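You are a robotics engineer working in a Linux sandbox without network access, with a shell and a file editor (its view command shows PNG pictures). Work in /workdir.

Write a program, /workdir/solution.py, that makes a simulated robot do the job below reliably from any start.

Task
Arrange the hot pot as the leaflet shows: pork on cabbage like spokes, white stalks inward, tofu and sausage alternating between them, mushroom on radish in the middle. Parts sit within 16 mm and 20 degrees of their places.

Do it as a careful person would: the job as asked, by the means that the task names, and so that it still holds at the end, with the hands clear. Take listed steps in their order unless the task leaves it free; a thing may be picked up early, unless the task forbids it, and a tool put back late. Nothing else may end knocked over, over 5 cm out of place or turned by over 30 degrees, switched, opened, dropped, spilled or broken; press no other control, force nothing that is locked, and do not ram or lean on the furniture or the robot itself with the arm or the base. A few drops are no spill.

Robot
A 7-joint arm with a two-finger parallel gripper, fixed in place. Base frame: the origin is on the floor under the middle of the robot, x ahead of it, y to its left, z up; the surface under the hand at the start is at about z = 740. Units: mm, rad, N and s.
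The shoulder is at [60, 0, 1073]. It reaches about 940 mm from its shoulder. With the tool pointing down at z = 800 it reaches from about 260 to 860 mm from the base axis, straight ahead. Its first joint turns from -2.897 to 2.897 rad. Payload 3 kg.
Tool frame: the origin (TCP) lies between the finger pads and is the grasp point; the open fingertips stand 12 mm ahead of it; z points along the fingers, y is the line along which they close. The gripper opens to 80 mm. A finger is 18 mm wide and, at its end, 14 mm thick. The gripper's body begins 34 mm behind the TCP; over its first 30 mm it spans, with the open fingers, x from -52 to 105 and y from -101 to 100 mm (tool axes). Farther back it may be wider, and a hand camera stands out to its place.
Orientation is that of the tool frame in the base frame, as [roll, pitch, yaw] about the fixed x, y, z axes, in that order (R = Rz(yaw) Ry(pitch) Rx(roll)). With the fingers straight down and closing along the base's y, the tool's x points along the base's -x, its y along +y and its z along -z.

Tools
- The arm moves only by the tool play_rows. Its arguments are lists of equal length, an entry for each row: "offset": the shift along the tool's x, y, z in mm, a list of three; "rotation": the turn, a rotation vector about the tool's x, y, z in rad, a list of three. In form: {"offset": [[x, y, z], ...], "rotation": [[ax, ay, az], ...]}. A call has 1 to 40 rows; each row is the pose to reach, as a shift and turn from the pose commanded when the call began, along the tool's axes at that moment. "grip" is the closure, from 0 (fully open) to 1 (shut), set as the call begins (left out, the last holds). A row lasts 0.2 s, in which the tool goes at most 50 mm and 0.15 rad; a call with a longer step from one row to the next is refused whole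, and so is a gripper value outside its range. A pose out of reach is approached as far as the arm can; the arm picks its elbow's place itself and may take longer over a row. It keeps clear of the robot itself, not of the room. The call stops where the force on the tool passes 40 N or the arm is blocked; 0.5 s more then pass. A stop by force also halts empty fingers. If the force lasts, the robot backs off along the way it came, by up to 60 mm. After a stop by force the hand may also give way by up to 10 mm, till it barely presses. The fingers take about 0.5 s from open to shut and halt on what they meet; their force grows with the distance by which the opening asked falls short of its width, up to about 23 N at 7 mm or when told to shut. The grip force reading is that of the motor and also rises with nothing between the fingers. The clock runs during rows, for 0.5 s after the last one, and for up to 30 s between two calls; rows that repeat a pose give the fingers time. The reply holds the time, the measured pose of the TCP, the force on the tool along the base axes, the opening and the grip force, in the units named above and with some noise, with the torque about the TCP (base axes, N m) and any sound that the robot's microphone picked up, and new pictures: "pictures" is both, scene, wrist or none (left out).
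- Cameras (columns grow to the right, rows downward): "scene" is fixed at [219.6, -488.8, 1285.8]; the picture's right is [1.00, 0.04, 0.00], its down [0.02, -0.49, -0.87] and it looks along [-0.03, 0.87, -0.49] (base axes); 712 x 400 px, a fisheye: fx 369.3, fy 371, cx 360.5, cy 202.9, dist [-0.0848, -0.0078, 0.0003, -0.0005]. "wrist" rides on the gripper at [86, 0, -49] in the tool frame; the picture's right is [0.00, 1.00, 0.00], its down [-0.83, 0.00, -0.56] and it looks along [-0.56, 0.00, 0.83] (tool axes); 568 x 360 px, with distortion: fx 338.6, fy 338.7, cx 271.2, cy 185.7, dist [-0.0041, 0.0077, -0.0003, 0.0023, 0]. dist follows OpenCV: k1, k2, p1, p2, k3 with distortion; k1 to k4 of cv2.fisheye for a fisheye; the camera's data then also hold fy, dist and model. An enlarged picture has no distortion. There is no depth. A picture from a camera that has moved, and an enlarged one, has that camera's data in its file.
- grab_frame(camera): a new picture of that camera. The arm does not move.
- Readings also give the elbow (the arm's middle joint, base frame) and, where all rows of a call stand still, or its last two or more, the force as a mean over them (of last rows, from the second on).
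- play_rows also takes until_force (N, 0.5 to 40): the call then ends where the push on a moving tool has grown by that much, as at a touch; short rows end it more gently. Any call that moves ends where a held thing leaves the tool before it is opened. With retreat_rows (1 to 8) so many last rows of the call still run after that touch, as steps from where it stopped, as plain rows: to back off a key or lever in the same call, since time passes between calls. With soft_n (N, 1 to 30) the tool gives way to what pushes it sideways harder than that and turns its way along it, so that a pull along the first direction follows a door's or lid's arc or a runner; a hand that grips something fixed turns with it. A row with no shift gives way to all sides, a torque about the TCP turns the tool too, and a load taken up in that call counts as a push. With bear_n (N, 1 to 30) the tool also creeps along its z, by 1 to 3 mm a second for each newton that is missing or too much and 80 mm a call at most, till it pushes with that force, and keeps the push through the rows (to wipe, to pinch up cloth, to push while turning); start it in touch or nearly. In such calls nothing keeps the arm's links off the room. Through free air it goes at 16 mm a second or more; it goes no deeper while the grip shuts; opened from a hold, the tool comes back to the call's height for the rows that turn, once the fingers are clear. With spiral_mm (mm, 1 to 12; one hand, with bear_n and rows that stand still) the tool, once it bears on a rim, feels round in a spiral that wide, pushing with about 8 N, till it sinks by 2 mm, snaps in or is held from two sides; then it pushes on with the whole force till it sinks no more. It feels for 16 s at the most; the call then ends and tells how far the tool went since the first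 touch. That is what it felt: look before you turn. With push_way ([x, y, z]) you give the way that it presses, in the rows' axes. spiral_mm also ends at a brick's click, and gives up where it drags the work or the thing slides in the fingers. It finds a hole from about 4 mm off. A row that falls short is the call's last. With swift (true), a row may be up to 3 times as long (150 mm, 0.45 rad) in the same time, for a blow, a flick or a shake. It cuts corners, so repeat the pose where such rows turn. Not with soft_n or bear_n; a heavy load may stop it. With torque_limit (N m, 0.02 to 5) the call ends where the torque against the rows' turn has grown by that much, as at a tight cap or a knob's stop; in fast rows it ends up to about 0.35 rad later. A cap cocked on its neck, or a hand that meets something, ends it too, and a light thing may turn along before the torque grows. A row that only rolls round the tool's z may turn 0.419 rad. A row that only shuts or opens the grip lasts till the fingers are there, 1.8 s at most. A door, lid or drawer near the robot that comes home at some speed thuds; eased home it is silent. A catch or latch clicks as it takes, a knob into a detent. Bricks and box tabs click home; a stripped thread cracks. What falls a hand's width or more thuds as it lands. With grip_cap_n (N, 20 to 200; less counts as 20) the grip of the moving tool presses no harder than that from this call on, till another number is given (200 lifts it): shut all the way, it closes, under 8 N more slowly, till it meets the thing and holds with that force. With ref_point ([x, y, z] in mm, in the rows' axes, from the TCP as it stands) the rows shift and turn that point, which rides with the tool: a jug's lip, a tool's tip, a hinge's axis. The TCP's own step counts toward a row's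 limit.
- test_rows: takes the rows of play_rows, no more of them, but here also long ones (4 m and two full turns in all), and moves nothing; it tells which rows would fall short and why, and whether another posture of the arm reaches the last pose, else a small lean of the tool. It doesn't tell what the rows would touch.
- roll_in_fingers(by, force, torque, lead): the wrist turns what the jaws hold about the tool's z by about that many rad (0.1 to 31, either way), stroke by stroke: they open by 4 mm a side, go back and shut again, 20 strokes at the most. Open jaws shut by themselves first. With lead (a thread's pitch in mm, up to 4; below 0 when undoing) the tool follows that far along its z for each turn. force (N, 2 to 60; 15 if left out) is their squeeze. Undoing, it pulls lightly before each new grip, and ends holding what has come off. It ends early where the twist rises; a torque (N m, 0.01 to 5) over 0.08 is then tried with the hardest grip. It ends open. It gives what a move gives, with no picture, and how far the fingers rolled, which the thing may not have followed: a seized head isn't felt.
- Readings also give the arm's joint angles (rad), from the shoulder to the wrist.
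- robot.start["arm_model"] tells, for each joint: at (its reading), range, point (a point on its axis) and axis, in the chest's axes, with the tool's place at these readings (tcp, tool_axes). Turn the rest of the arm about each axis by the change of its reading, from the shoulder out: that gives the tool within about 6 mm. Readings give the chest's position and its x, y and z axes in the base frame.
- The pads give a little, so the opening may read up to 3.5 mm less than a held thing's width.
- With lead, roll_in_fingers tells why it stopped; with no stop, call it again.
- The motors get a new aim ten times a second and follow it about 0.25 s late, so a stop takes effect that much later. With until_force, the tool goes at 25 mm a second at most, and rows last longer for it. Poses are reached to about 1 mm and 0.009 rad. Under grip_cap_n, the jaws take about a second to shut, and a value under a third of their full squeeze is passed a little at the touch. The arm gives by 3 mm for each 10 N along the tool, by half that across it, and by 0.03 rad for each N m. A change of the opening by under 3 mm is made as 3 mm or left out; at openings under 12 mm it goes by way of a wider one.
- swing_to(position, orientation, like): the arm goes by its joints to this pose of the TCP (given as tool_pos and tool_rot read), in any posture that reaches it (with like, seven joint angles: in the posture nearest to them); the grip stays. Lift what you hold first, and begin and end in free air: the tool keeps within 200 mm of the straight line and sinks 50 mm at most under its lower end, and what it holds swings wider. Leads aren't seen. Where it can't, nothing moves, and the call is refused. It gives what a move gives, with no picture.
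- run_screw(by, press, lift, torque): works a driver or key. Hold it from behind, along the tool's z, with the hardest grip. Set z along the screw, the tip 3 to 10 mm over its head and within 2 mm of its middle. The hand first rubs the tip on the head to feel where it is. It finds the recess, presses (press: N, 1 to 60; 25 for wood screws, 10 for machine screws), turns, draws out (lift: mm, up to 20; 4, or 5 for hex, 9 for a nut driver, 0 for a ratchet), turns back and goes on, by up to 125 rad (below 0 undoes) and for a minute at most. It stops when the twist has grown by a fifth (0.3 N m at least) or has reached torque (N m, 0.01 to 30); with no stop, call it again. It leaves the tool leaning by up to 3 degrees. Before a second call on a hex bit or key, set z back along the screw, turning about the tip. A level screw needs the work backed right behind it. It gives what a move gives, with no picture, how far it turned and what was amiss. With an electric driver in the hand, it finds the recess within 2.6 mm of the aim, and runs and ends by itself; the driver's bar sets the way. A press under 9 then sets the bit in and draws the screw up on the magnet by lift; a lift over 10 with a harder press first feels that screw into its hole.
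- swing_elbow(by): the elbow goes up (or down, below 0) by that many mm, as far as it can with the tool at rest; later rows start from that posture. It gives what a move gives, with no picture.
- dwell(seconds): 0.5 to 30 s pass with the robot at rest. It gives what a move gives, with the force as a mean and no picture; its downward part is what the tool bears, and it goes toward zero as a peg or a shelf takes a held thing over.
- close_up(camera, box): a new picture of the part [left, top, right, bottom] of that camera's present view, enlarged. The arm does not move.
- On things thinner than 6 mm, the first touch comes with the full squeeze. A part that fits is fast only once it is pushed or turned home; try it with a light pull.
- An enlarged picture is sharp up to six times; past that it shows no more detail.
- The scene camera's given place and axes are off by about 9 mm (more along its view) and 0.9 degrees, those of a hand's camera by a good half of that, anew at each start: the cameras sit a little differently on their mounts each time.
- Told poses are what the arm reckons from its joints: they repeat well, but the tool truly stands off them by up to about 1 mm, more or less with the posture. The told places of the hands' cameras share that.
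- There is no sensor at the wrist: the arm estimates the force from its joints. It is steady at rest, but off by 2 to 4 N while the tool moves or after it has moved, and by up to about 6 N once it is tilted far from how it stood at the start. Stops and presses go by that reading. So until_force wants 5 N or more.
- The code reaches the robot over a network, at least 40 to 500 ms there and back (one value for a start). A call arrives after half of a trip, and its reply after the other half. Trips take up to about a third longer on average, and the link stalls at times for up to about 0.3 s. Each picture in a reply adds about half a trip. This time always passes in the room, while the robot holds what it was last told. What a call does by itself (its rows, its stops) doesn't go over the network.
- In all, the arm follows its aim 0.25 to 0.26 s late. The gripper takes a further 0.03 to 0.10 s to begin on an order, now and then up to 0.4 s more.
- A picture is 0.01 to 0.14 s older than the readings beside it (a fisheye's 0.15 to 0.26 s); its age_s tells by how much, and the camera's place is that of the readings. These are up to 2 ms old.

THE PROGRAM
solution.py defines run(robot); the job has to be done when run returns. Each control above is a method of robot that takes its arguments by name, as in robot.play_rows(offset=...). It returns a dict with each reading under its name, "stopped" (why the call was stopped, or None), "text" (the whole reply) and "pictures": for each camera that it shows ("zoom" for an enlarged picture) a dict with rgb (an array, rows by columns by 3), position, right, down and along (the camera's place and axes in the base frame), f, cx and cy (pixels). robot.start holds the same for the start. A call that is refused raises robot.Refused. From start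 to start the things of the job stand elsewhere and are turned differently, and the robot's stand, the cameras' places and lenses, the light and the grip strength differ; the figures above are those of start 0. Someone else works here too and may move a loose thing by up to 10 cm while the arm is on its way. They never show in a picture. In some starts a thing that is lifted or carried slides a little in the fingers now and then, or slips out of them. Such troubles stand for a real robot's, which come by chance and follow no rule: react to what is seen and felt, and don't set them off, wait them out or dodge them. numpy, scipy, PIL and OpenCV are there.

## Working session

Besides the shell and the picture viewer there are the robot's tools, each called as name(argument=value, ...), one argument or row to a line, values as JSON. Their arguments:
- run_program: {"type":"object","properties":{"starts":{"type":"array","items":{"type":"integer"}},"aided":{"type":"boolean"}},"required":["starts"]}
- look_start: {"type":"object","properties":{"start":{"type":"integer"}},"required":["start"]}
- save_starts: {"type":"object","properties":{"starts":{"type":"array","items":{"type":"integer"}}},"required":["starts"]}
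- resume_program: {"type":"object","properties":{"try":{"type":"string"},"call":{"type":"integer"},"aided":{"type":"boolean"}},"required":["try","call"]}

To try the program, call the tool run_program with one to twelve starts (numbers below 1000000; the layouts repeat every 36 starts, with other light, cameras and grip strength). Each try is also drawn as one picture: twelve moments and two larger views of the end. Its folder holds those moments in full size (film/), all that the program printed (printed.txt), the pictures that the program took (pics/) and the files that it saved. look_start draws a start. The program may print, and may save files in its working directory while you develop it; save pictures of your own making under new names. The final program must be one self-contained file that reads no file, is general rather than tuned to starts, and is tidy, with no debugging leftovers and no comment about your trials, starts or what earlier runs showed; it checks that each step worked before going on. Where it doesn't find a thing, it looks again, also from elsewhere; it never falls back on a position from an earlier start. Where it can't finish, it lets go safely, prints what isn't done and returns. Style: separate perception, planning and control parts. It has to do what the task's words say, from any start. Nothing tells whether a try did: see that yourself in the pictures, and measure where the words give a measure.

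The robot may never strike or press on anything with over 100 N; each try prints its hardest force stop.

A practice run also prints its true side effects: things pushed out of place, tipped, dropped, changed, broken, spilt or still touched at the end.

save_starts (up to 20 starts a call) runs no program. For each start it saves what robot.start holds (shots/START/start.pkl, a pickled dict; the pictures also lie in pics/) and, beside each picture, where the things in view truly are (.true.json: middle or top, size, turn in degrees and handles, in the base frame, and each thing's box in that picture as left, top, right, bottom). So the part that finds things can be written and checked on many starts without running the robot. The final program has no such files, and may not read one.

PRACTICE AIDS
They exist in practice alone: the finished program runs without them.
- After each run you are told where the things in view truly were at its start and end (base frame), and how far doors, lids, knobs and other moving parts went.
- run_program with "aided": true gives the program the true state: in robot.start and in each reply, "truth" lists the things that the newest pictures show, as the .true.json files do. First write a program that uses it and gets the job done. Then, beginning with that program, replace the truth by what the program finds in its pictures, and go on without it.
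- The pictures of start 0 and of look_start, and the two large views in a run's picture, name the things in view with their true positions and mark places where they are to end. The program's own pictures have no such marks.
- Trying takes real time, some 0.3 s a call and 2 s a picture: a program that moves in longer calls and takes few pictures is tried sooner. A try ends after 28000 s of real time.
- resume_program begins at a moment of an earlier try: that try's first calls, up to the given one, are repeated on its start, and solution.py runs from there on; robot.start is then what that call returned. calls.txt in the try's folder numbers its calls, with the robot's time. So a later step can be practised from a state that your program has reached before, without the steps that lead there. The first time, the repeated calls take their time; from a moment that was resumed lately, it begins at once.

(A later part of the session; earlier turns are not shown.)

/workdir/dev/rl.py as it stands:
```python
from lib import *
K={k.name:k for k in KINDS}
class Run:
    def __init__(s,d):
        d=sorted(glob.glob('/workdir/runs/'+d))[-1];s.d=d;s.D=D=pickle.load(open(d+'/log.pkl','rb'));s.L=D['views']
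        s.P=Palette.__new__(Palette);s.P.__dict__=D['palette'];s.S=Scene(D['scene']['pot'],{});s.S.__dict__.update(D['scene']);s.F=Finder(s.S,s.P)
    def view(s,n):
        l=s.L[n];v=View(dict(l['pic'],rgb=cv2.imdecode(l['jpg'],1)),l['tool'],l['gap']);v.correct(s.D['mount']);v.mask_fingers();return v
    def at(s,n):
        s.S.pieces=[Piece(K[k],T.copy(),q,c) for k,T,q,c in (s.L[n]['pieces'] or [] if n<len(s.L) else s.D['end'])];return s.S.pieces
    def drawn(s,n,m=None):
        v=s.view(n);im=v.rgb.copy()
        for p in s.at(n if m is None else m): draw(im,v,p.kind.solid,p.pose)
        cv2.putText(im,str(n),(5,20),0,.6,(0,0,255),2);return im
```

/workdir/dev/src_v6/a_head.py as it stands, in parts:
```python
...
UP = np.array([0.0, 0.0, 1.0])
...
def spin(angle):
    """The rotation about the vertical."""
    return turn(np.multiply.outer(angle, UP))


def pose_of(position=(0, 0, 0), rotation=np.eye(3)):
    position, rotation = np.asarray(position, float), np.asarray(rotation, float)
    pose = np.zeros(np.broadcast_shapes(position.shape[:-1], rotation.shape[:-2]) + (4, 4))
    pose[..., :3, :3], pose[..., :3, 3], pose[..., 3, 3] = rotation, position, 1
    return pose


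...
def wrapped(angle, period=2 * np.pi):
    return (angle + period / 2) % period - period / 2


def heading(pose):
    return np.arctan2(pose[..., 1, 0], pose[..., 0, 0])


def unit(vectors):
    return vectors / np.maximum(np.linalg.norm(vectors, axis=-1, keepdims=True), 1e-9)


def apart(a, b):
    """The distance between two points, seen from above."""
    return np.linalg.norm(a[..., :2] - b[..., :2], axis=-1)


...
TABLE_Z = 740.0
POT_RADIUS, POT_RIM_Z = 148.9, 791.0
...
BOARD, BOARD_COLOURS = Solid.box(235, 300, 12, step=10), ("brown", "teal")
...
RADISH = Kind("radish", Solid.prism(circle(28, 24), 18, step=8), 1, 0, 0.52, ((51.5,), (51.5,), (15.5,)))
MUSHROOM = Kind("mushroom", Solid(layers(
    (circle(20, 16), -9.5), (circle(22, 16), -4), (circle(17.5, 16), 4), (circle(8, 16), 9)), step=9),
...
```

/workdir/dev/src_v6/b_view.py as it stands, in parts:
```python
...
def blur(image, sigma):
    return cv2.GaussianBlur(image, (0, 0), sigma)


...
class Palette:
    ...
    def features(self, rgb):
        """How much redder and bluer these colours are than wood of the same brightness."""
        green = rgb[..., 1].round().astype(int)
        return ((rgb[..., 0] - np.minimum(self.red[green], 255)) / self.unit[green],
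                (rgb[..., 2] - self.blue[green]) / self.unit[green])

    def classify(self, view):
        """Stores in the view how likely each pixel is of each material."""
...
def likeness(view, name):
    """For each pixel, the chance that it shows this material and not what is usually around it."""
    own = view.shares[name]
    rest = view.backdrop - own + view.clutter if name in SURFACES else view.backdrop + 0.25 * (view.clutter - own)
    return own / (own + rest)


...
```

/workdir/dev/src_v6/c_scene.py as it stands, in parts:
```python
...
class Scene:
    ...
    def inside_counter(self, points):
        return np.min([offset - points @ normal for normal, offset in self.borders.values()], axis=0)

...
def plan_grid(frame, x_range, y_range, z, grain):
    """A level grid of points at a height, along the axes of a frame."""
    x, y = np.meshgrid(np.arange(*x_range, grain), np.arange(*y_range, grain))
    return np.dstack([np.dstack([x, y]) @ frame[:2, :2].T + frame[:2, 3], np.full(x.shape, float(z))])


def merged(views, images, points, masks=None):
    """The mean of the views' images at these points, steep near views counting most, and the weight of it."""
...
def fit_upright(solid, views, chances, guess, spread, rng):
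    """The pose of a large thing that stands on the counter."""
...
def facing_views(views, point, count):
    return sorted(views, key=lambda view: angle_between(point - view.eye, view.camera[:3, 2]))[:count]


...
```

View /workdir/runs/037_start144/film.png

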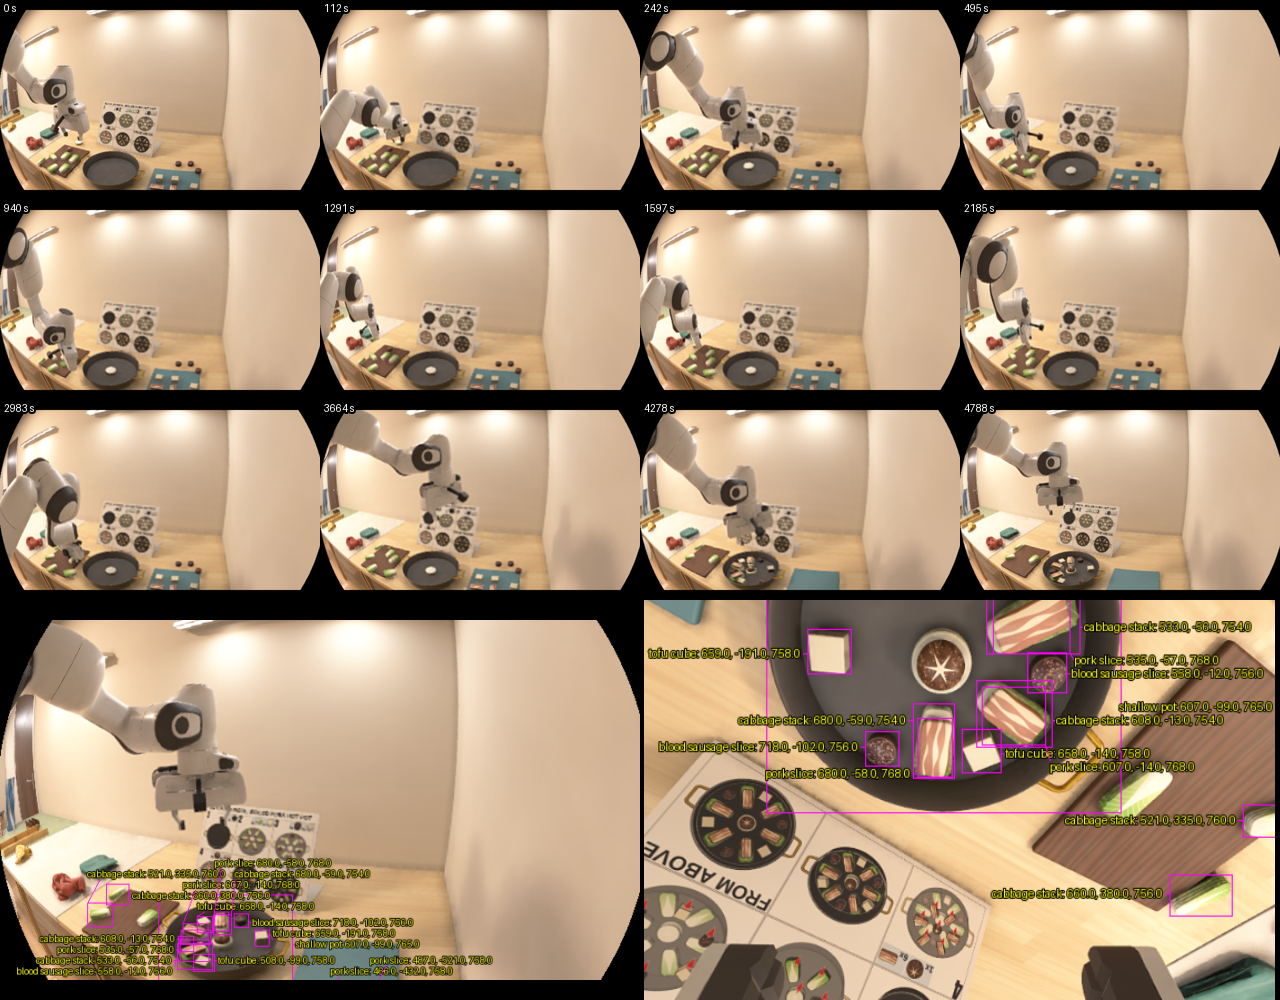

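```bash
cd /workdir; export OMP_NUM_THREADS=1 OPENBLAS_NUM_THREADS=1; cat src/b_view.py; grep -n "find_furniture" -A14 src/d_find.py
```

```text
# ======================================================================================================
# Perception
# ======================================================================================================

def ramp(value, low, high):
    return np.clip((value - low) / (high - low), 0, 1)


def blur(image, sigma):
    return cv2.GaussianBlur(image, (0, 0), sigma)


def gradient(image):
    return cv2.Sobel(image, cv2.CV_32F, 1, 0, scale=1 / 8), cv2.Sobel(image, cv2.CV_32F, 0, 1, scale=1 / 8)


def tool_pose(reading):
    return pose_of(reading["tool_pos"], Rotation.from_euler("xyz", reading["tool_rot"]).as_matrix())


class View:
    """An undistorted wrist picture, with the pose of the camera and of the tool."""

    def __init__(self, picture, tool, gap):
        self.lens = np.array([[picture["f"], 0, picture["cx"]],
                              [0, picture.get("fy", picture["f"]), picture["cy"]], [0, 0, 1]])
        self.rgb = np.ascontiguousarray(picture["rgb"])
        self.valid = np.ones(self.rgb.shape[:2], np.uint8)
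        if picture.get("dist") is not None:
            maps = cv2.initUndistortRectifyMap(self.lens, np.array(picture["dist"], float), None, self.lens,
                                               self.valid.shape[::-1], cv2.CV_32FC1)
            self.rgb = cv2.remap(self.rgb, *maps, cv2.INTER_CUBIC, borderMode=cv2.BORDER_REPLICATE)
            self.valid = cv2.remap(self.valid, *maps, cv2.INTER_NEAREST)
        axes = np.column_stack([picture["right"], picture["down"], picture["along"]])
        self.told = self.camera = pose_of(apply(tool, [CAMERA_PLACE])[0], Rotation.from_matrix(axes).as_matrix())
        self.tool, self.gap = tool, gap
        self.shares = None

    @property
    def eye(self):
        return self.camera[:3, 3]

    def correct(self, mount):
        """Takes into account by what shift and turn the camera is off its told place."""
        self.camera = self.told @ pose_of(mount[:3], turn(mount[3:6]))

    def project(self, points):
        image = (points - self.eye) @ self.camera[:3, :3] @ self.lens.T
        return image[..., :2] / np.maximum(image[..., 2:], 1e-3)

    def onto_plane(self, pixels, z):
        rays = np.column_stack([pixels, np.ones(len(pixels))]) @ np.linalg.inv(self.lens).T @ self.camera[:3, :3].T
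        return self.eye[:2] + rays[:, :2] * (z - self.eye[2]) / np.minimum(rays[:, 2:], -1e-3)

    def sample(self, image, points):
        """The image's values where a 2-D array of points appears; 0 outside the picture."""
        pixels = np.clip(self.project(points), -1e4, 1e4).astype(np.float32)
        return cv2.remap(image, pixels[..., 0], pixels[..., 1], cv2.INTER_LINEAR)

    def covered_by(self, corners, margin=0):
        """The mask of the pixels that a convex body with these corners covers."""
        depth = (corners - self.eye) @ self.camera[:3, 2] - 10
        cuts = [a + (b - a) * da / (da - db) for a, da in zip(corners, depth) if da > 0
                for b, db in zip(corners, depth) if db <= 0]
        mask = np.zeros_like(self.valid)
        if (depth > 0).any():
            outline = cv2.convexHull(self.project(np.vstack([corners[depth > 0], *cuts])).round().astype(np.int32))
            cv2.fillConvexPoly(mask, outline, 1)
            if margin:
                cv2.polylines(mask, [outline], True, 1, 2 * margin)
        return mask > 0

    def mask(self, corners, margin):
        self.valid[self.covered_by(corners, margin)] = 0

    def mask_fingers(self):
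        for side, part in itertools.product((1, -1), FINGER_PARTS):
            self.mask(apply(self.tool, (part + (0, self.gap / 2, 0)) * (1, side, 1)), 3)


class Palette:
    """Tells materials apart. Colours are taken against the counter's wood, which evens out light and camera."""

    def __init__(self, views):
        pixels = np.vstack([blur(v.rgb, 1)[::4, ::4].reshape(-1, 3) for v in views]).astype(float) + 1
        green = pixels[:, 1]
        red, blue = np.log(pixels[:, 0] / green), np.log(pixels[:, 2] / green)
        wood = (green > 90) & (-0.6 < blue) & (blue < -0.1) & (-0.08 < red) & (red < 0.35)
        usual = np.median(blue[wood & (green > 150) & (green < 215)])
        wood &= (usual - 0.15 < blue) & (blue < usual + 0.06 + 0.003 * np.maximum(green - 200, 0))
        self.level = np.median(green[wood])
        bins = [(level, wood & (abs(green - level) <= 4)) for level in range(100, 256, 8)]
        levels, reds, blues = np.array([(level, np.median(red[members]), np.median(blue[members]))
                                        for level, members in bins if members.sum() > 60]).T
        scale = np.arange(256.0)
        unclipped = levels * np.exp(reds) < 250
        self.red = scale * np.exp(np.interp(scale, levels[unclipped], reds[unclipped]))
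        self.blue = scale * np.exp(np.interp(scale, levels, blues))
        self.unit = np.maximum(scale - self.blue, 8) + 4

    def features(self, rgb):
        """How much redder and bluer these colours are than wood of the same brightness."""
        green = rgb[..., 1].round().astype(int)
        return ((rgb[..., 0] - np.minimum(self.red[green], 255)) / self.unit[green],
                (rgb[..., 2] - self.blue[green]) / self.unit[green])

    def classify(self, view):
        """Stores in the view how likely each pixel is of each material."""
        rgb = blur(view.rgb.astype(np.float32), 0.7)
        green = rgb[..., 1].round().astype(np.uint8)
        brightness = np.log((np.arange(256) + 4) / self.level)
        glare = 1 + ramp(np.arange(256), 235, 255)
        view.shares = {}
        for name, shades in COLOURS.items():
            view.shares[name] = 0
            for (red, blue, light), spread in shades:
                red_spread, blue_spread = (np.hypot(s * self.unit * glare, 1.5) for s in spread[:2])
                tables = [np.minimum(self.red + red * self.unit, 255), 1 / red_spread,
                          np.minimum(self.blue + blue * self.unit, 255), 1 / blue_spread,
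                          ((brightness - light) / spread[2]) ** 2]
                red_mean, red_gain, blue_mean, blue_gain, miss = (cv2.LUT(green, np.float32(t)) for t in tables)
                miss += ((rgb[..., 0] - red_mean) * red_gain) ** 2 + ((rgb[..., 2] - blue_mean) * blue_gain) ** 2
                view.shares[name] += np.float32(1 / len(shades) / np.prod(spread)) / (1 + miss / 8) ** 5.5
        view.backdrop = sum(view.shares[name] for name in SURFACES) + 0.02
        view.clutter = sum(view.shares[kind.name] for kind in KINDS)


def likeness(view, name):
    """For each pixel, the chance that it shows this material and not what is usually around it."""
    own = view.shares[name]
    rest = view.backdrop - own + view.clutter if name in SURFACES else view.backdrop + 0.25 * (view.clutter - own)
    return own / (own + rest)


class Patch:
    """The part of a view around one thing, seen head on and prepared for scoring outlines of that thing."""

    def __init__(self, view, chance, valid, centre, reach, grain=0.6):
        along = (centre - view.eye) / np.linalg.norm(centre - view.eye)
        right = np.cross(view.camera[:3, 1], along)
        right /= np.linalg.norm(right)
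        self.axes = np.column_stack([right, np.cross(along, right), along])
        self.eye, self.half, self.grain = view.eye, int(reach / grain), grain
        self.focal = np.linalg.norm(centre - view.eye) / grain
        lens = np.array([[self.focal, 0, self.half], [0, self.focal, self.half], [0, 0, 1]])
        to_view = view.lens @ view.camera[:3, :3].T @ self.axes @ np.linalg.inv(lens)

        def warp(image, border=cv2.BORDER_REPLICATE):
            return cv2.warpPerspective(image, to_view, (2 * self.half + 1,) * 2,
                                       flags=cv2.INTER_LINEAR | cv2.WARP_INVERSE_MAP, borderMode=border)

        valid = warp(valid.astype(np.float32), cv2.BORDER_CONSTANT)
        valid[[0, -1]] = valid[:, [0, -1]] = 0
        seen = cv2.erode(valid, np.ones((7, 7)), borderValue=0)
        self.chance = warp(chance)
        inward = sum(np.dstack(gradient(blur(self.chance * valid, s) / (blur(valid, s) + 1e-3))) * s * 2.5 * share
                     for s, share in ((1.7, 0.35), (4, 0.35), (9, 0.3)))
        logs = np.log(blur(warp(view.rgb).astype(np.float32), 1.2) + 25)
        red, green, blue = np.moveaxis(logs, -1, 0)
        gx, gy = gradient(np.dstack([green, 2 * (red - green), 2 * (blue - green)]))
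        energy = (gx ** 2 + gy ** 2).sum(axis=2)
        scale = 1 / np.sqrt((energy + 1e-5) * (2 * blur(energy, 4) + 4e-4))
        across = np.dstack([(gx ** 2 - gy ** 2).sum(axis=2) * scale, 2 * (gx * gy).sum(axis=2) * scale])
        self.field = np.dstack([inward, across, np.ones_like(seen)]) * seen[..., None]
        self.grey = np.dstack([blur(np.ascontiguousarray(green), 1.2), np.ones_like(seen)]) * seen[..., None]

    def pixels(self, flat):
        index = np.clip(flat * self.focal + self.half + 0.5, 0, 2 * self.half).astype(int)
        return index[..., 1], index[..., 0]

    def pattern(self, solid, poses):
        """For each pose, the pattern on the body's top, with no mean and a length of 1 if it is distinct."""
        points = (apply(poses, solid.top) - self.eye) @ self.axes
        grey, seen = np.moveaxis(self.grey[self.pixels(points[..., :2] / points[..., 2:])], -1, 0)
        grey = grey - seen * (grey.sum(axis=1) / (seen.sum(axis=1) + 1e-6))[:, None]
        shown = ramp(-poses[:, :3, 2] @ self.axes[:, 2], 0.1, 0.3)
        return grey * (shown / np.sqrt((grey ** 2).sum(axis=1) + 0.04 ** 2 * len(solid.top)))[:, None]

    def match(self, solid, poses):
        """For each pose: how well the picture bears out the body's outline, and the share of it that is in view."""
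        rotations = self.axes.T @ poses[:, :3, :3]
        centres = (poses[:, :3, 3] - self.eye) @ self.axes
        eyes = -np.einsum("nij,ni->nj", rotations, centres)
        facing = eyes @ solid.planes[:, :3].T + solid.planes[:, 3] > 0
        first, second = facing[:, solid.sides[:, 0]], facing[:, solid.sides[:, 1]]
        which, edge = np.nonzero((first != second) | (first & solid.sharp))
        outline = (first != second)[which, edge]
        points = np.einsum("mij,mj->mi", rotations[which], solid.middles[edge]) + centres[which]
        spans = np.einsum("mij,mj->mi", rotations[which], solid.spans[edge])
        flat = points[:, :2] / points[:, 2:]
        tangent = (spans[:, :2] - flat * spans[:, 2:]) / points[:, 2:]
        length = np.linalg.norm(tangent, axis=1) + 1e-12
        nx, ny = tangent[:, 1] / length, -tangent[:, 0] / length
        inside = (centres[:, :2] / centres[:, 2:])[which] - flat
        sign = np.sign(nx * inside[:, 0] + ny * inside[:, 1]) * outline
        values = self.field[self.pixels(flat)]
        colour = sign * (values[:, 0] * nx + values[:, 1] * ny)
        edges = (values[:, 2] * (nx * nx - ny * ny) + values[:, 3] * 2 * nx * ny) * np.where(outline, 0.35, 0.25)
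        girth = np.bincount(which, length * outline, len(poses)) + 1e-9
        return (np.bincount(which, (colour + edges) * length, len(poses)) / girth,
                np.bincount(which, values[:, 4] * length * outline, len(poses)) / girth)


def evolve(score, population, rounds, rng):
    """Differential evolution. Returns the best member and its score."""
    scores = score(population)
    for _ in range(rounds):
        count = len(population)
        leaders = population[np.argsort(-scores)[rng.integers(max(count // 6, 1), size=count)]]
        a, b = population[rng.integers(count, size=(2, count))]
        trial = population + rng.uniform(0.3, 0.9, (count, 1)) * (leaders - population + a - b)
        trial = np.where(rng.random(trial.shape) < 0.85, trial, population)
        trial_scores = score(trial)
        better = trial_scores > scores
        population[better], scores[better] = trial[better], trial_scores[better]
    return population[scores.argmax()], scores.max()
20:    def find_furniture(self, views):
21-        self.scene.boards = [find_board(views, self.scene, colour, self.rng) for colour in BOARD_COLOURS]
22-        self.scene.leaflet = find_leaflet(views, self.scene, self.rng)
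23-        for view in views:
24-            view.mask(apply(self.scene.leaflet, LEAFLET.corners), 2)
25-
26-    def spots(self, kind, views, around, reach, lift=0):
27-        """The places near a point whose colour is most like the kind's, best first, each with how like it is."""
28-        grain = 2.5
29-        points = plan_grid(pose_of(around, self.scene.counter[:3, :3]), (-reach[0], reach[0]), (-reach[1], reach[1]),
30-                           TABLE_Z + 8 + kind.solid.size[2] * 0.75 + lift, grain)
31-        views = [self.prepare(view) for view in views]
32-        chances = [likeness(view, kind.name) for view in views]
33-        for (view, chance), piece in itertools.product(zip(views, chances), self.scene.pieces):
34-            if piece.seen_closely and (piece.kind is kind or not self.scene.in_pot(piece)):
```

```bash
cd /workdir; export OMP_NUM_THREADS=1 OPENBLAS_NUM_THREADS=1; cat > dev/q4.py <<'E'
from rl import *
d=np.degrees
for dd in sorted(glob.glob('runs/03[4-7]_*')):
    R=Run(dd[5:]);S=R.S;I=np.linalg.inv(S.counter)
    f=lambda T:'(%4.0f %4.0f %3.0f)'%(*(I@T)[:2,3],d(heading(I@T)))
    print(dd[5:],int(dd.split('start')[1])%36,f(S.boards[0]),f(S.boards[1]),'leaf',f(S.leaflet),' '.join('%s %.0f/%.0f'%(k[0],o-n@S.counter[:3,3],d(wrapped(np.arctan2(n[1],n[0])-heading(S.counter),np.pi/2))) for k,(n,o) in S.borders.items()))
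E
python3 dev/q4.py | sort -k2,2n | cut -c1-130
```

```text
034_start72 0 (-337  -31   5) ( 329  -35   3) leaf ( -45  325  -5) w 592/0 f 208/0 e 606/0
035_start108 0 (-338  -32   5) ( 330  -35   4) leaf ( -45  331  -5) w 592/0 f 208/0 e 606/0
037_start144 0 ( -23   -4  15) ( 329  -35   3) leaf ( -47  330  -4) w 594/0 f 212/0 e 610/0
034_start73 1 (-334   17   2) ( 334  -16   6) leaf (   3  314   2) w 594/0 f 202/0 e 604/0
035_start109 1 (-335   17   2) ( 334  -16   5) leaf (   2  315   2) w 598/0 f 202/0 e 606/0
036_start145 1 (-335   18   2) ( 334  -16   5) leaf (   3  314   2) w 594/0 f 202/0 e 606/0
037_start181 1 (-335   18   3) ( 334  -15   5) leaf (   3  314   2) w 594/0 f 202/0 e 606/0
034_start74 2 (-336  -11   1) ( 331  -10  -0) leaf (  17  326  -2) w 598/0 f 206/0 e 600/0
035_start110 2 (-335  -12   2) ( 331   -8   0) leaf (  16  327  -1) w 600/0 f 202/0 e 600/0
037_start146 2 (-334  -12   2) ( 331   -8   1) leaf (  16  331  -1) w 600/0 f 206/0 e 600/0
035_start111 3 (-336  -26  -3) ( 334  -10   0) leaf (   4  327  14) w 600/0 f 206/0 e 598/0
037_start147 3 (-336  -26  -3) ( 334   -9   0) leaf (   1  328  15) w 600/0 f 206/0 e 600/0
034_start76 4 (-325  -22  -1) ( 338  -30  -1) leaf (  17  317 -13) w 606/-1 f 220/-1 e 594/-1
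035_start112 4 (-325  -25  -1) ( 338  -28  -1) leaf (  16  322 -12) w 606/-1 f 220/0 e 594/-1
034_start77 5 (-351  -15  -5) ( 323  -26  -2) leaf (   3  350   1) w 592/-2 f 208/-2 e 606/-2
036_start113 5 (-352  -14  -5) ( 324  -25  -2) leaf (   2  344   1) w 594/-2 f 208/-2 e 606/-2
036_start114 6 (-369  -18   6) ( 331  -11  -0) leaf ( -35  339   7) w 600/0 f 202/0 e 600/0
037_start150 6 (-370  -20   6) ( 331   -8   0) leaf ( -38  345   8) w 598/0 f 206/0 e 600/0
035_start115 7 (-326   -1  -1) ( 341  -11  -2) leaf (  30  355  12) w 606/-1 f 200/-1 e 594/-1
037_start151 7 (-326    0  -1) ( 341  -11  -3) leaf (  31  356  12) w 606/-1 f 202/-1 e 594/-1
034_start80 8 (-343   -4  -2) ( 322   -2  -1) leaf (  13  359 -15) w 600/0 f 190/0 e 604/0
036_start116 8 (-342   -4  -2) ( 322   -1  -0) leaf (  12  356 -15) w 598/-1 f 188/0 e 600/0
034_start81 9 (-326  -11  -0) ( 336  -14   0) leaf (  44  337  -8) w 606/-1 f 206/0 e 594/-0
035_start117 9 (-326  -10  -0) ( 336  -13  -0) leaf (  43  331  -8) w 604/0 f 206/0 e 594/0
034_start82 10 (-348    2  -4) ( 330   -9  -0) leaf (  24  310   1) w 598/0 f 206/0 e 600/0
035_start118 10 (-347    3  -4) ( 330   -9   0) leaf (  23  310   1) w 598/0 f 202/0 e 600/0
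037_start154 10 (-348    3  -4) ( 331  -10  -0) leaf (  24  310   0) w 600/0 f 202/0 e 600/0
034_start83 11 (-341  -65  -2) ( 327  -48   1) leaf (   6  309   9) w 594/0 f 244/1 e 606/1
035_start119 11 (-342  -62  -3) ( 326  -50   0) leaf (   8  310   8) w 594/0 f 244/0 e 604/0
037_start155 11 (-342  -61  -3) ( 327  -51   0) leaf (   8  313   8) w 594/0 f 248/0 e 606/0
036_start120 12 (-337  -23   2) ( 324   -4   2) leaf (  11  303   8) w 592/1 f 208/1 e 610/1
036_start121 13 (-331  -10  -0) ( 331  -11  -0) leaf ( -16  339   9) w 600/0 f 206/0 e 600/0
036_start122 14 (-361   -7  -0) ( 329   10   3) leaf ( -46  328  -3) w 598/2 f 202/3 e 604/3
034_start51 15 (-322  -42  -1) ( 323  -52  -1) leaf (  -2  298   6) w 598/-1 f 238/-1 e 604/-1
035_start123 15 (-322  -43  -1) ( 324  -52  -1) leaf (  -2  293   6) w 598/-1 f 238/-1 e 604/-1
037_start159 15 (-322  -40  -2) ( 323  -55  -1) leaf (   1  292   6) w 598/-2 f 238/-2 e 604/-2
035_start124 16 (-344  -27  -4) ( 331   -8   0) leaf ( -39  321  -6) w 598/0 f 202/0 e 600/0
036_start88 16 (-344  -26  -4) ( 330  -11   0) leaf ( -38  324  -6) w 598/0 f 206/0 e 600/0
037_start160 16 (-343  -28  -3) ( 331   -8   0) leaf ( -38  325  -6) w 600/0 f 206/0 e 600/0
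036_start125 17 (-322    1   2) ( 356   30   3) leaf (  -6  348  -1) w 606/2 f 188/2 e 592/2
034_start54 18 (-341  -23   1) ( 331   -8   0) leaf ( -51  305  -6) w 600/0 f 206/0 e 600/0
035_start126 18 (-341  -20   1) ( 331  -11  -0) leaf ( -49  305  -6) w 600/0 f 202/0 e 600/0
037_start162 18 (-341  -22   1) ( 331   -9  -0) leaf ( -50  309  -6) w 600/0 f 206/0 e 600/0
034_start55 19 (-329  -54   3) ( 338  -27   2) leaf ( -35  308   2) w 606/2 f 230/2 e 594/2
036_start127 19 (-329  -54   3) ( 338  -26   2) leaf ( -35  313   2) w 606/2 f 232/2 e 594/2
037_start163 19 (-328  -56   3) ( 339  -23   2) leaf ( -37  313   3) w 606/2 f 230/2 e 594/2
036_start128 20 (-343   -4  -2) ( 327  -30  -3) leaf ( -11  330 -12) w 594/-3 f 208/-3 e 604/-3
036_start129 21 (-343   24  -1) ( 326   17   1) leaf ( -24  359   6) w 594/1 f 184/1 e 606/1
```

```bash
cd /workdir; export OMP_NUM_THREADS=1 OPENBLAS_NUM_THREADS=1; cat > dev/q5.py <<'E'
from rl import *
from multiprocessing import Pool
def job(dd):
    R=Run(dd[5:]);S=R.S
    ns=[n for n,l in enumerate(R.L[:12]) if l['by']=='view_from_above'][-9:]
    V=[R.view(n) for n in ns]
    for v in V: R.P.classify(v)
    out=dd[5:];ims=[]
    for colour,B in zip(BOARD_COLOURS,S.boards):
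        points = plan_grid(S.counter, (-700, 700), (-300, 300), TABLE_Z + BOARD.size[2], 4)
        ch=[likeness(view, colour) + (colour == "brown") * likeness(view, "sausage") for view in V]
        im=merged(V,ch,points)[0]*(S.inside_counter(points)>0)
        b=cv2.blur(im, tuple((BOARD.size[:2] / 4).astype(int)));r=apart(points,S.pot[:3,3])
        b2=cv2.blur(im*(r>POT_RADIUS+5), tuple((BOARD.size[:2] / 4).astype(int)))
        m=points.reshape(-1,3)[b2.argmax()];far=apart(points,m)>250
        out+=' | %s pot %.2f best %.2f second %.2f off %.0f'%(colour,b[r<60].max(),b2.max(),b2[far].max(),apart(m,B[:3,3]))
        ims.append(im)
    if '144' in dd:
        rgb=np.dstack([merged(V,[v.rgb[...,k] for v in V],points)[0] for k in range(3)])
        cv2.imwrite('dev/m.png',cv2.resize(np.vstack([rgb[::-1,:,::-1]]+[np.dstack([i[::-1]*255]*3) for i in ims]),None,fx=2,fy=2))
    return out
if __name__=='__main__':
  with Pool(2) as pool:
    for o in pool.imap(job,sorted(glob.glob('runs/03[4-7]_*'))): print(o)
E
python3 dev/q5.py | sort -k5,5nr | head -14; 
```

```text
037_start144 | brown pot 0.39 best 0.27 second 0.15 off 305 | teal pot 0.00 best 0.69 second 0.15 off 2
035_start109 | brown pot 0.15 best 0.54 second 0.14 off 4 | teal pot 0.01 best 0.76 second 0.15 off 2
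036_start116 | brown pot 0.12 best 0.59 second 0.12 off 2 | teal pot 0.01 best 0.77 second 0.13 off 2
034_start80 | brown pot 0.07 best 0.59 second 0.12 off 3 | teal pot 0.01 best 0.78 second 0.13 off 2
034_start76 | brown pot 0.05 best 0.65 second 0.12 off 5 | teal pot 0.01 best 0.77 second 0.16 off 3
035_start108 | brown pot 0.05 best 0.50 second 0.13 off 2 | teal pot 0.01 best 0.69 second 0.16 off 2
036_start121 | brown pot 0.04 best 0.62 second 0.13 off 3 | teal pot 0.01 best 0.75 second 0.14 off 2
037_start150 | brown pot 0.04 best 0.32 second 0.10 off 18 | teal pot 0.01 best 0.75 second 0.13 off 2
037_start151 | brown pot 0.04 best 0.40 second 0.09 off 6 | teal pot 0.02 best 0.74 second 0.12 off 4
034_start51 | brown pot 0.03 best 0.58 second 0.20 off 7 | teal pot 0.01 best 0.78 second 0.24 off 1
034_start77 | brown pot 0.03 best 0.44 second 0.10 off 1 | teal pot 0.01 best 0.77 second 0.15 off 2
035_start110 | brown pot 0.03 best 0.62 second 0.12 off 3 | teal pot 0.01 best 0.81 second 0.12 off 1
035_start112 | brown pot 0.03 best 0.51 second 0.09 off 5 | teal pot 0.02 best 0.78 second 0.16 off 2
035_start126 | brown pot 0.03 best 0.54 second 0.11 off 1 | teal pot 0.01 best 0.78 second 0.15 off 1[ WARN:0@14.518] global loadsave.cpp:1063 imwrite_ Unsupported depth image for selected encoder is fallbacked to CV_8U.
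```

View /workdir/dev/m.png

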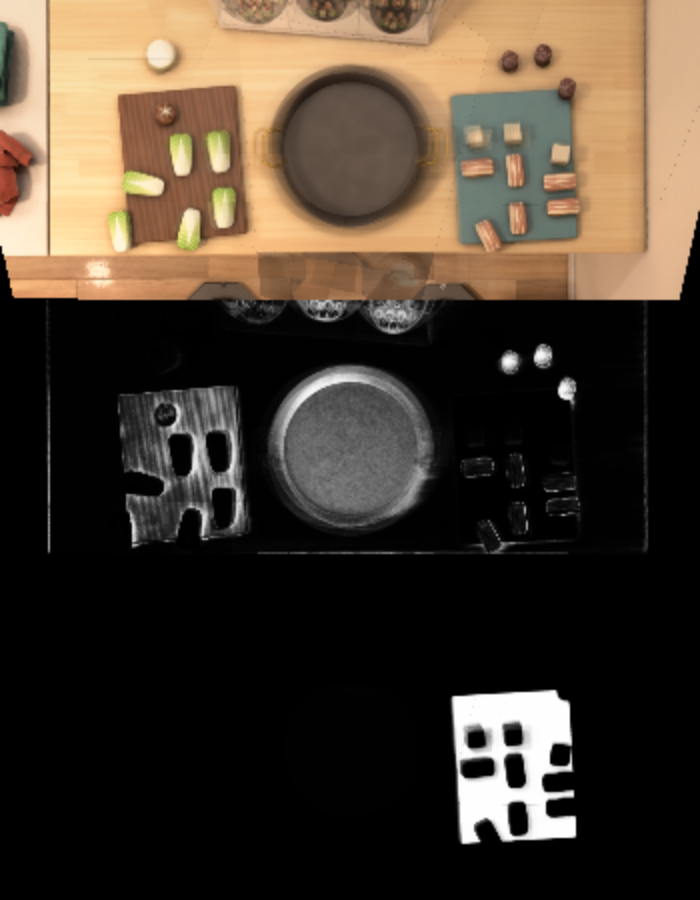

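```bash
cd /workdir; export OMP_NUM_THREADS=1 OPENBLAS_NUM_THREADS=1; cat src/d_find.py | sed -n 1,175p; cat > dev/q6.py <<'E'
from rl import *
from multiprocessing import Pool
def job(dd):
    R=Run(dd[5:]);S=R.S;P=R.P
    ns=[n for n,l in enumerate(R.L[:12]) if l['by']=='view_from_above'][-9:]
    V=[R.view(n) for n in ns]
    if '144' in dd: S.boards[0]=S.counter@pose_of((-338,-32,6),spin(.09))
    out=dd[5:].ljust(13)+'lev %3.0f u60 %2.0f u100 %2.0f r100 %3.0f'%(P.level,P.unit[60],P.unit[100],P.red[100])
    for name,pts in (('pot',plan_grid(S.pot,(-80,80),(-80,80),746,4)),('brown',plan_grid(S.boards[0],(-100,100),(-130,130),752,4)),('teal',plan_grid(S.boards[1],(-100,100),(-130,130),752,4))):
        rgb=np.dstack([merged(V,[v.rgb[...,k] for v in V],pts)[0] for k in range(3)]).reshape(-1,3)
        r,b=P.features(rgb);l=np.log((rgb[:,1]+4)/P.level)
        out+=' | %s %5.2f %5.2f %5.2f'%(name[0],np.median(r),np.median(b),np.median(l))
    return out
if __name__=='__main__':
  with Pool(2) as pool:
    for o in pool.imap(job,sorted(glob.glob('runs/03[4-7]_*'))): print(o)
E
python3 dev/q6.py | sort -k12,12gr | awk 'NR<=9||NR%6==0||NR>44'
```

```text
NEARBY = (2.5, 2.5, 2.5, 0.1, 0.17, 0.17)
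LEVEL_BONUS = 0.1


class Finder:
    """Finds the pieces of food in views, by fitting their known shapes to colour outlines and edges."""

    def __init__(self, scene, palette):
        self.scene, self.palette = scene, palette
        self.rng = np.random.default_rng(0)

    def prepare(self, view):
        if view.shares is None:
            self.palette.classify(view)
            view.mask(apply(self.scene.leaflet, LEAFLET.corners), 2)
        return view

    def find_furniture(self, views):
        self.scene.boards = [find_board(views, self.scene, colour, self.rng) for colour in BOARD_COLOURS]
        self.scene.leaflet = find_leaflet(views, self.scene, self.rng)
        for view in views:
            view.mask(apply(self.scene.leaflet, LEAFLET.corners), 2)

    def spots(self, kind, views, around, reach, lift=0):
        """The places near a point whose colour is most like the kind's, best first, each with how like it is."""
        grain = 2.5
        points = plan_grid(pose_of(around, self.scene.counter[:3, :3]), (-reach[0], reach[0]), (-reach[1], reach[1]),
                           TABLE_Z + 8 + kind.solid.size[2] * 0.75 + lift, grain)
        views = [self.prepare(view) for view in views]
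        chances = [likeness(view, kind.name) for view in views]
        for (view, chance), piece in itertools.product(zip(views, chances), self.scene.pieces):
            if piece.seen_closely and (piece.kind is kind or not self.scene.in_pot(piece)):
                chance[view.covered_by(apply(piece.pose, piece.kind.solid.corners))] = 0
        image, weight = merged(views, chances, points)
        usable = np.float32((weight > 1e-3) & (self.scene.inside_counter(points) > 3))
        offsets = np.dstack(np.mgrid[-24:25, -24:25]) * grain
        score = np.zeros_like(image)
        for angle in np.arange(0, np.pi, np.pi / 8 if kind.symmetry == 1 else np.pi):
            inset = (abs(offsets @ spin(angle)[:2, :2]) / (kind.solid.size[:2] / 2)) ** 3
            inner, outer = np.float32(inset.sum(axis=2) < 0.8), np.float32(abs(inset.sum(axis=2) - 2.6) < 1.2)
            inside, outside = (cv2.filter2D(image * usable, -1, k / k.sum()) /
                               np.maximum(cv2.filter2D(usable, -1, k / k.sum()), 0.6) for k in (inner, outer))
            score = np.maximum(score, inside - outside)
        peaks = (score == ndimage.maximum_filter(score, int(kind.solid.size[1] * 0.9 / grain))) & (score > 0.15)
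        return sorted(zip(score[peaks], points[peaks]), key=lambda spot: -spot[0])[:2 * kind.count + 10]

    def patches(self, kind, views, centre, others):
        """The views' parts around a point, less what the pot's wall and other pieces hide."""
        patches = []
        for view in map(self.prepare, views):
            valid = view.valid.copy()
            for panel in self.scene.pot_panels():
                offset = panel[1:3].mean(axis=0) - centre
                if offset[:2] @ unit(view.eye[:2] - centre[:2]) > 0.7 * np.linalg.norm(offset[:2]) and offset[2] > 0:
                    valid[view.covered_by(panel)] = 0
            for other in others:
                nearer = np.linalg.norm(centre - view.eye) - np.linalg.norm(other.centre - view.eye)
                if nearer > 5 and apart(other.centre, centre) < 100 and other.centre[2] > centre[2] - 10:
                    valid[view.covered_by(apply(other.pose, other.kind.solid.corners))] = 0
            patches.append(Patch(view, likeness(view, kind.name), valid, centre, kind.solid.radius + 28))
        return patches

    def scorer(self, kind, patches, others):
        """A function that rates poses by their outline, by the views' accord on the top and by how they rest."""
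        def score(poses):
            sunk, loose = self.scene.unrest(kind.solid, poses, others)
            value = np.mean([patch.match(kind.solid, poses)[0] for patch in patches], axis=0)
            if kind in (PORK, CABBAGE, MUSHROOM) and len(patches) > 1:
                pairs = itertools.combinations([patch.pattern(kind.solid, poses) for patch in patches], 2)
                value += 0.35 * np.mean([(a * b).sum(axis=1) for a, b in pairs], axis=0)
            return value - 0.03 * np.maximum(sunk - 1, 0) - 0.02 * np.clip(loose - 0.5, 0, 7)
        return score

    def search(self, score, pose, spread, period, samples, rounds):
        """The best pose within a spread of (x, y, z, yaw, tilt, tilt) around the given one."""
        def poses(x):
            tilts = turn(x[..., [4, 5, 3]] * (1, 1, 0))
            return pose_of(pose[:3, 3] + x[..., :3], tilts @ spin(x[..., 3]) @ pose[:3, :3])

        starts = self.rng.normal(size=(samples, 6)) * spread
        starts[::3, 4:] = 0
        starts = starts[np.argsort(-score(poses(starts)))[:samples // 20]]
        starts = np.repeat(starts, 10, axis=0)
        starts += self.rng.normal(size=starts.shape) * np.minimum(spread, (4, 4, 4, 0.3, 0.25, 0.25)) / 2
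        starts = starts[np.argsort(-score(poses(starts)))[:32]]
        starts[:, 3] = starts[0, 3] + wrapped(starts[:, 3] - starts[0, 3], period)
        best, value = evolve(lambda x: score(poses(x)), starts, rounds, self.rng)
        return poses(best), value

    def tumbled(self, solid, score, spot, rounds):
        """Good poses near a spot, with their scores, for a piece that may lie any way up and lean on anything."""
        rotations = Rotation.random(4000, self.rng).as_matrix()
        starts = pose_of(self.rng.normal(spot, 9, (4000, 3)), rotations)
        starts = raised(starts, TABLE_Z + solid.depth(rotations)[:, None])
        starts = starts[np.argsort(-score(starts))[:6]]
        results = [self.search(score, start, (5, 5, 5, 0.25, 0.3, 0.3), 2 * np.pi, 300, 15) for start in starts]
        pose, value = self.search(score, max(results, key=lambda result: result[1])[0], NEARBY, 2 * np.pi, 200, rounds)
        return [(pose, value - LEVEL_BONUS)]

    def fit(self, kind, views, spot, others, known=None, afresh=True, tumbled=False, rounds=30):
        """The piece of this kind at a spot, as the views show it. A known pose is refined, and others are tried."""
        patches = self.patches(kind, views, spot, others)
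        score = self.scorer(kind, patches, others)
        half = kind.solid.size / 2
        results = [] if known is None else [self.search(score, known, NEARBY, 2 * np.pi, 200, rounds)]
        lies = [(np.eye(3), half[2], np.pi / 2 if kind is TOFU else np.pi), (ON_SIDE, half[1], np.pi)]
        for lie, height, period in lies[:2 if tumbled or kind in (TOFU, SAUSAGE) else 1] * afresh:
            start = pose_of([*spot[:2], self.scene.floor_under(spot, others) + height], lie)
            pose = self.search(score, start, (4, 4, 4, 2, 0.25, 0.25), period, 400, rounds // 2)[0]
            results.append(self.search(score, self.right_way_round(kind, pose, views), NEARBY, 2 * np.pi, 200, rounds))
        if tumbled:
            results += self.tumbled(kind.solid, score, spot, rounds)
        pose, value = max(results, key=lambda result: result[1] + 0.5 * tumbled * quality(kind, result[0], patches))
        pose = self.right_way_round(kind, pose, views)
        if angle_between(pose[:3, 2], UP) < 0.3:
            level = pose_of([*pose[:2, 3], self.scene.floor_under(pose[:3, 3], others) + half[2]], spin(heading(pose)))
            level, level_value = self.search(score, level, (2, 2, 0, 0.06, 0, 0), 2 * np.pi, 100, 10)
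            pose = level if level_value + LEVEL_BONUS > value else pose
        return Piece(kind, self.right_side_up(pose, known), quality(kind, pose, patches))

    def right_side_up(self, pose, known):
        """A piece on its side has tipped off a board or the pot's rim and faces away from it, unless it is known."""
        if pose[2, 2] > 0.4:
            return pose
        board = min(self.scene.boards, key=lambda board: apart(board[:3, 3], pose[:3, 3]))
        top = board[:3, :3] @ ((pose[:3, 3] - board[:3, 3]) @ board[:3, :3] / BOARD.size * (1, 1, 0)) ** 7
        beyond_rim = apart(pose[:3, 3], self.scene.pot[:3, 3]) - POT_RADIUS
        if beyond_rim < min(BOARD.distance(board, pose[:3, 3]), 70):
            top = (pose[:3, 3] - self.scene.pot[:3, 3]) * (beyond_rim, beyond_rim, 0)
        if known is not None and known[2, 2] < 0.4 and abs(known[:3, 2] @ pose[:3, 2]) > 0.7:
            top = known[:3, 2]
        return pose if pose[:3, 2] @ top > 0 else pose @ pose_of(rotation=turn([np.pi, 0, 0]))

    def right_way_round(self, kind, pose, views):
        """Turns a pose that fits the outline so that the leaf or the fat, and the top, are where they are seen."""
        if pose[2, 2] < 0:
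            pose = pose @ pose_of(rotation=turn([np.pi, 0, 0]))
        if kind.symmetry != 1:
            return pose
        if kind is CABBAGE:
            marks = np.array([(x, y, 8) for x in (22, 26, 30) for y in (-10, -7, 7, 10)])
        else:
            marks = np.array([(x, y, 6) for x in range(-22, 23, 4) for y in (-13.5, -5)])
        points = apply(pose, np.array([marks, marks * (-1, -1, 1)]))
        lead = 0
        for view in views:
            red, blue = self.palette.features(view.sample(view.rgb, points).astype(np.float32))
            mark = (-blue if kind is CABBAGE else red).clip(-1, 1)
            lead += ((mark[0] - mark[1]) * (view.sample(view.valid, points) > 0).all(axis=0)).sum()
        return pose if lead >= 0 else pose @ pose_of(rotation=spin(np.pi))

    def agreement(self, piece, views):
        """For each view: how well it bears out the piece where it is believed to be, and how much of it is in view."""
        patches = self.patches(piece.kind, views, piece.centre, self.scene.besides(piece))
        fits, shares = np.array([patch.match(piece.kind.solid, piece.pose[None]) for patch in patches])[..., 0].T
        return fits / np.maximum(shares, 0.3), shares

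    def revise(self, piece, views, wanted):
        """Corrects a piece's pose from these views if they show it, and forgets the piece if it is not there."""
        fits, shares = self.agreement(piece, views)
        shown = shares > (0.4 if wanted else 0.7)
        if not wanted and (shown.sum() < 2 or piece.seen_closely and fits[shown].min() > 0.8 * piece.quality):
            return
        views = [view for view, shows in zip(views, shown) if shows] or views
        suspect = piece.setbacks > 0 or piece.quality < piece.kind.least + 0.15
        found = self.fit(piece.kind, views, piece.centre, self.scene.besides(piece), piece.pose,
                         tumbled=wanted and suspect)
        if found.quality < piece.kind.least:
            self.scene.forget(piece)
        else:
            piece.pose, piece.quality, piece.seen_closely = found.pose, found.quality, True

    def has_moved(self, piece, view):
037_start144 lev 175 u60 22 u100 34 r100 132 | p -0.34  0.44 -0.71 | b  0.44  0.03 -0.57 | t -1.28  0.66 -0.34
035_start109 lev 186 u60 22 u100 34 r100 132 | p -0.46  0.54 -0.67 | b  0.23  0.18 -0.63 | t -1.26  0.74 -0.29
036_start116 lev 174 u60 24 u100 37 r100 134 | p -0.49  0.51 -0.71 | b  0.17  0.16 -0.64 | t -1.20  0.70 -0.31
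034_start80  lev 161 u60 22 u100 34 r100 129 | p -0.52  0.45 -0.75 | b  0.17  0.06 -0.67 | t -1.31  0.68 -0.36
034_start76  lev 171 u60 22 u100 34 r100 129 | p -0.56  0.58 -0.71 | b  0.14  0.17 -0.66 | t -1.26  0.78 -0.30
036_start121 lev 182 u60 22 u100 34 r100 134 | p -0.61  0.55 -0.68 | b  0.11  0.16 -0.65 | t -1.27  0.76 -0.29
036_start129 lev 171 u60 22 u100 34 r100 129 | p -0.63  0.58 -0.71 | b -0.00  0.19 -0.62 | t -1.42  0.81 -0.28
035_start126 lev 170 u60 21 u100 33 r100 132 | p -0.65  0.58 -0.65 | b  0.07  0.16 -0.57 | t -1.36  0.81 -0.26
034_start51  lev 206 u60 22 u100 34 r100 138 | p -0.68  0.56 -0.64 | b  0.04  0.14 -0.66 | t -1.34  0.75 -0.29
034_start77  lev 205 u60 24 u100 37 r100 136 | p -0.69  0.53 -0.68 | b -0.04  0.16 -0.64 | t -1.17  0.71 -0.22
037_start150 lev 212 u60 24 u100 38 r100 138 | p -0.73  0.50 -0.65 | b  0.00  0.00 -0.66 | t -1.22  0.70 -0.29
034_start83  lev 196 u60 21 u100 33 r100 137 | p -0.79  0.47 -0.67 | b -0.02  0.06 -0.66 | t -1.26  0.70 -0.27
037_start151 lev 219 u60 21 u100 32 r100 136 | p -0.81  0.49 -0.65 | b -0.01  0.09 -0.54 | t -1.31  0.74 -0.25
034_start72  lev 193 u60 19 u100 29 r100 132 | p -0.84  0.53 -0.69 | b -0.03  0.06 -0.61 | t -1.37  0.80 -0.29
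037_start155 lev 188 u60 19 u100 29 r100 138 | p -0.86  0.50 -0.69 | b  0.06  0.02 -0.59 | t -1.38  0.79 -0.25
034_start55  lev 207 u60 17 u100 26 r100 132 | p -0.92  0.72 -0.66 | b -0.10  0.18 -0.59 | t -1.50  1.01 -0.25
035_start124 lev 190 u60 18 u100 28 r100 131 | p -0.93  0.55 -0.67 | b -0.07  0.05 -0.61 | t -1.33  0.85 -0.26
037_start162 lev 191 u60 17 u100 26 r100 135 | p -0.95  0.63 -0.63 | b -0.02  0.09 -0.62 | t -1.48  0.93 -0.23
035_start118 lev 208 u60 17 u100 25 r100 131 | p -0.96  0.64 -0.69 | b -0.03  0.10 -0.57 | t -1.51  0.96 -0.26
```

```bash
cd /workdir; export OMP_NUM_THREADS=1 OPENBLAS_NUM_THREADS=1; ls shots | tr '\n' ' '; ls shots/$(ls shots | head -1)/*; cat > dev/q7.py <<'E'
from rl import *
from multiprocessing import Pool
VAR={'old':('brown','sausage'),'bsm':('brown','sausage','mushroom'),'bsmp':('brown','sausage','mushroom','pot'),'notwood':None}
def job(dd):
    R=Run(dd[5:]);S=R.S;rng=np.random.default_rng(0)
    ns=[n for n,l in enumerate(R.L[:12]) if l['by']=='view_from_above'][-9:]
    V=[R.view(n) for n in ns]
    for v in V: R.P.classify(v)
    out={}
    points = plan_grid(S.counter, (-700, 700), (-300, 300), TABLE_Z + BOARD.size[2], 4)
    for k,names in VAR.items():
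        ch=[(sum(v.shares[n] for n in names) if names else v.backdrop+v.clutter-v.shares['wood']-v.shares['teal'])/(v.backdrop+v.clutter) for v in V]
        if k=='old': ch=[likeness(v,'brown')+likeness(v,'sausage') for v in V]
        im=merged(V,ch,points)[0]*(S.inside_counter(points)>0)*(apart(points,S.pot[:3,3])>POT_RADIUS+30)
        b=cv2.blur(im, tuple((BOARD.size[:2] / 4).astype(int)))
        m=points.reshape(-1,3)[b.argmax()];far=apart(points,m)>250
        near=[V.index(v) for v in facing_views(V,m,3)]
        T=fit_upright(BOARD,[V[j] for j in near],[ch[j] for j in near],pose_of(m-UP*6,S.counter[:3,:3]),(20,20,.25),rng)
        T=np.linalg.inv(S.counter)@T
        out[k]=(b.max(),b[far].max(),T[0,3],T[1,3],np.degrees(heading(T)))
    return dd[5:],out
if __name__=='__main__':
  with Pool(2) as pool: res=pool.map(job,sorted(glob.glob('runs/03[4-7]_*')))
  pickle.dump(res,open('dev/q7.pkl','wb'))
  for k in VAR:
    A=np.array([o[k] for _,o in res]);lay=np.array([int(n.split('start')[1])%36 for n,_ in res])
    dev=np.array([A[i,2:]-np.median(A[lay==lay[i],2:],axis=0) for i in range(len(A))])
    O=np.array([o['old'] for _,o in res])
    print(k,'min best %.2f min ratio %.2f'%(A[:,0].min(),(A[:,0]/A[:,1]).min()),'max dev',abs(dev).max(0).round(1),'vs old mean',(A-O)[:,2:].mean(0).round(1),'max',abs(A-O)[:,2:].max(0).round(1),'144:',A[[n for n,_ in res].index('037_start144')].round(2))
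E
python3 dev/q7.py
```

```text
0 1 10 11 2 3 4 5 6 7 8 9 shots/0/start.pkl

shots/0/pics:
000_scene.json
000_scene.png
000_scene.true.json
000_wrist.json
000_wrist.png
000_wrist.true.json
old min best 0.27 min ratio 2.25 max dev [2.4 2.5 1.1] vs old mean [0. 0. 0.] max [0. 0. 0.] 144: [   0.27    0.12 -338.02  -31.2     4.9 ]
bsm min best 0.30 min ratio 2.30 max dev [2.2 2.7 1.1] vs old mean [ 0. -0. -0.] max [0.5 0.9 0.4] 144: [   0.4     0.12 -338.02  -31.32    5.06]
bsmp min best 0.31 min ratio 2.00 max dev [2.8 2.9 1.1] vs old mean [-0.1 -0.   0. ] max [1.  1.1 0.6] 144: [   0.4     0.14 -338.    -31.6     5.06]
notwood min best 0.66 min ratio 1.00 max dev [276.8 305.1   4.7] vs old mean [11.4 12.8  0.2] max [280.3 306.2   5.7] 144: [   0.95    0.51 -338.26  -31.37    4.83]
```

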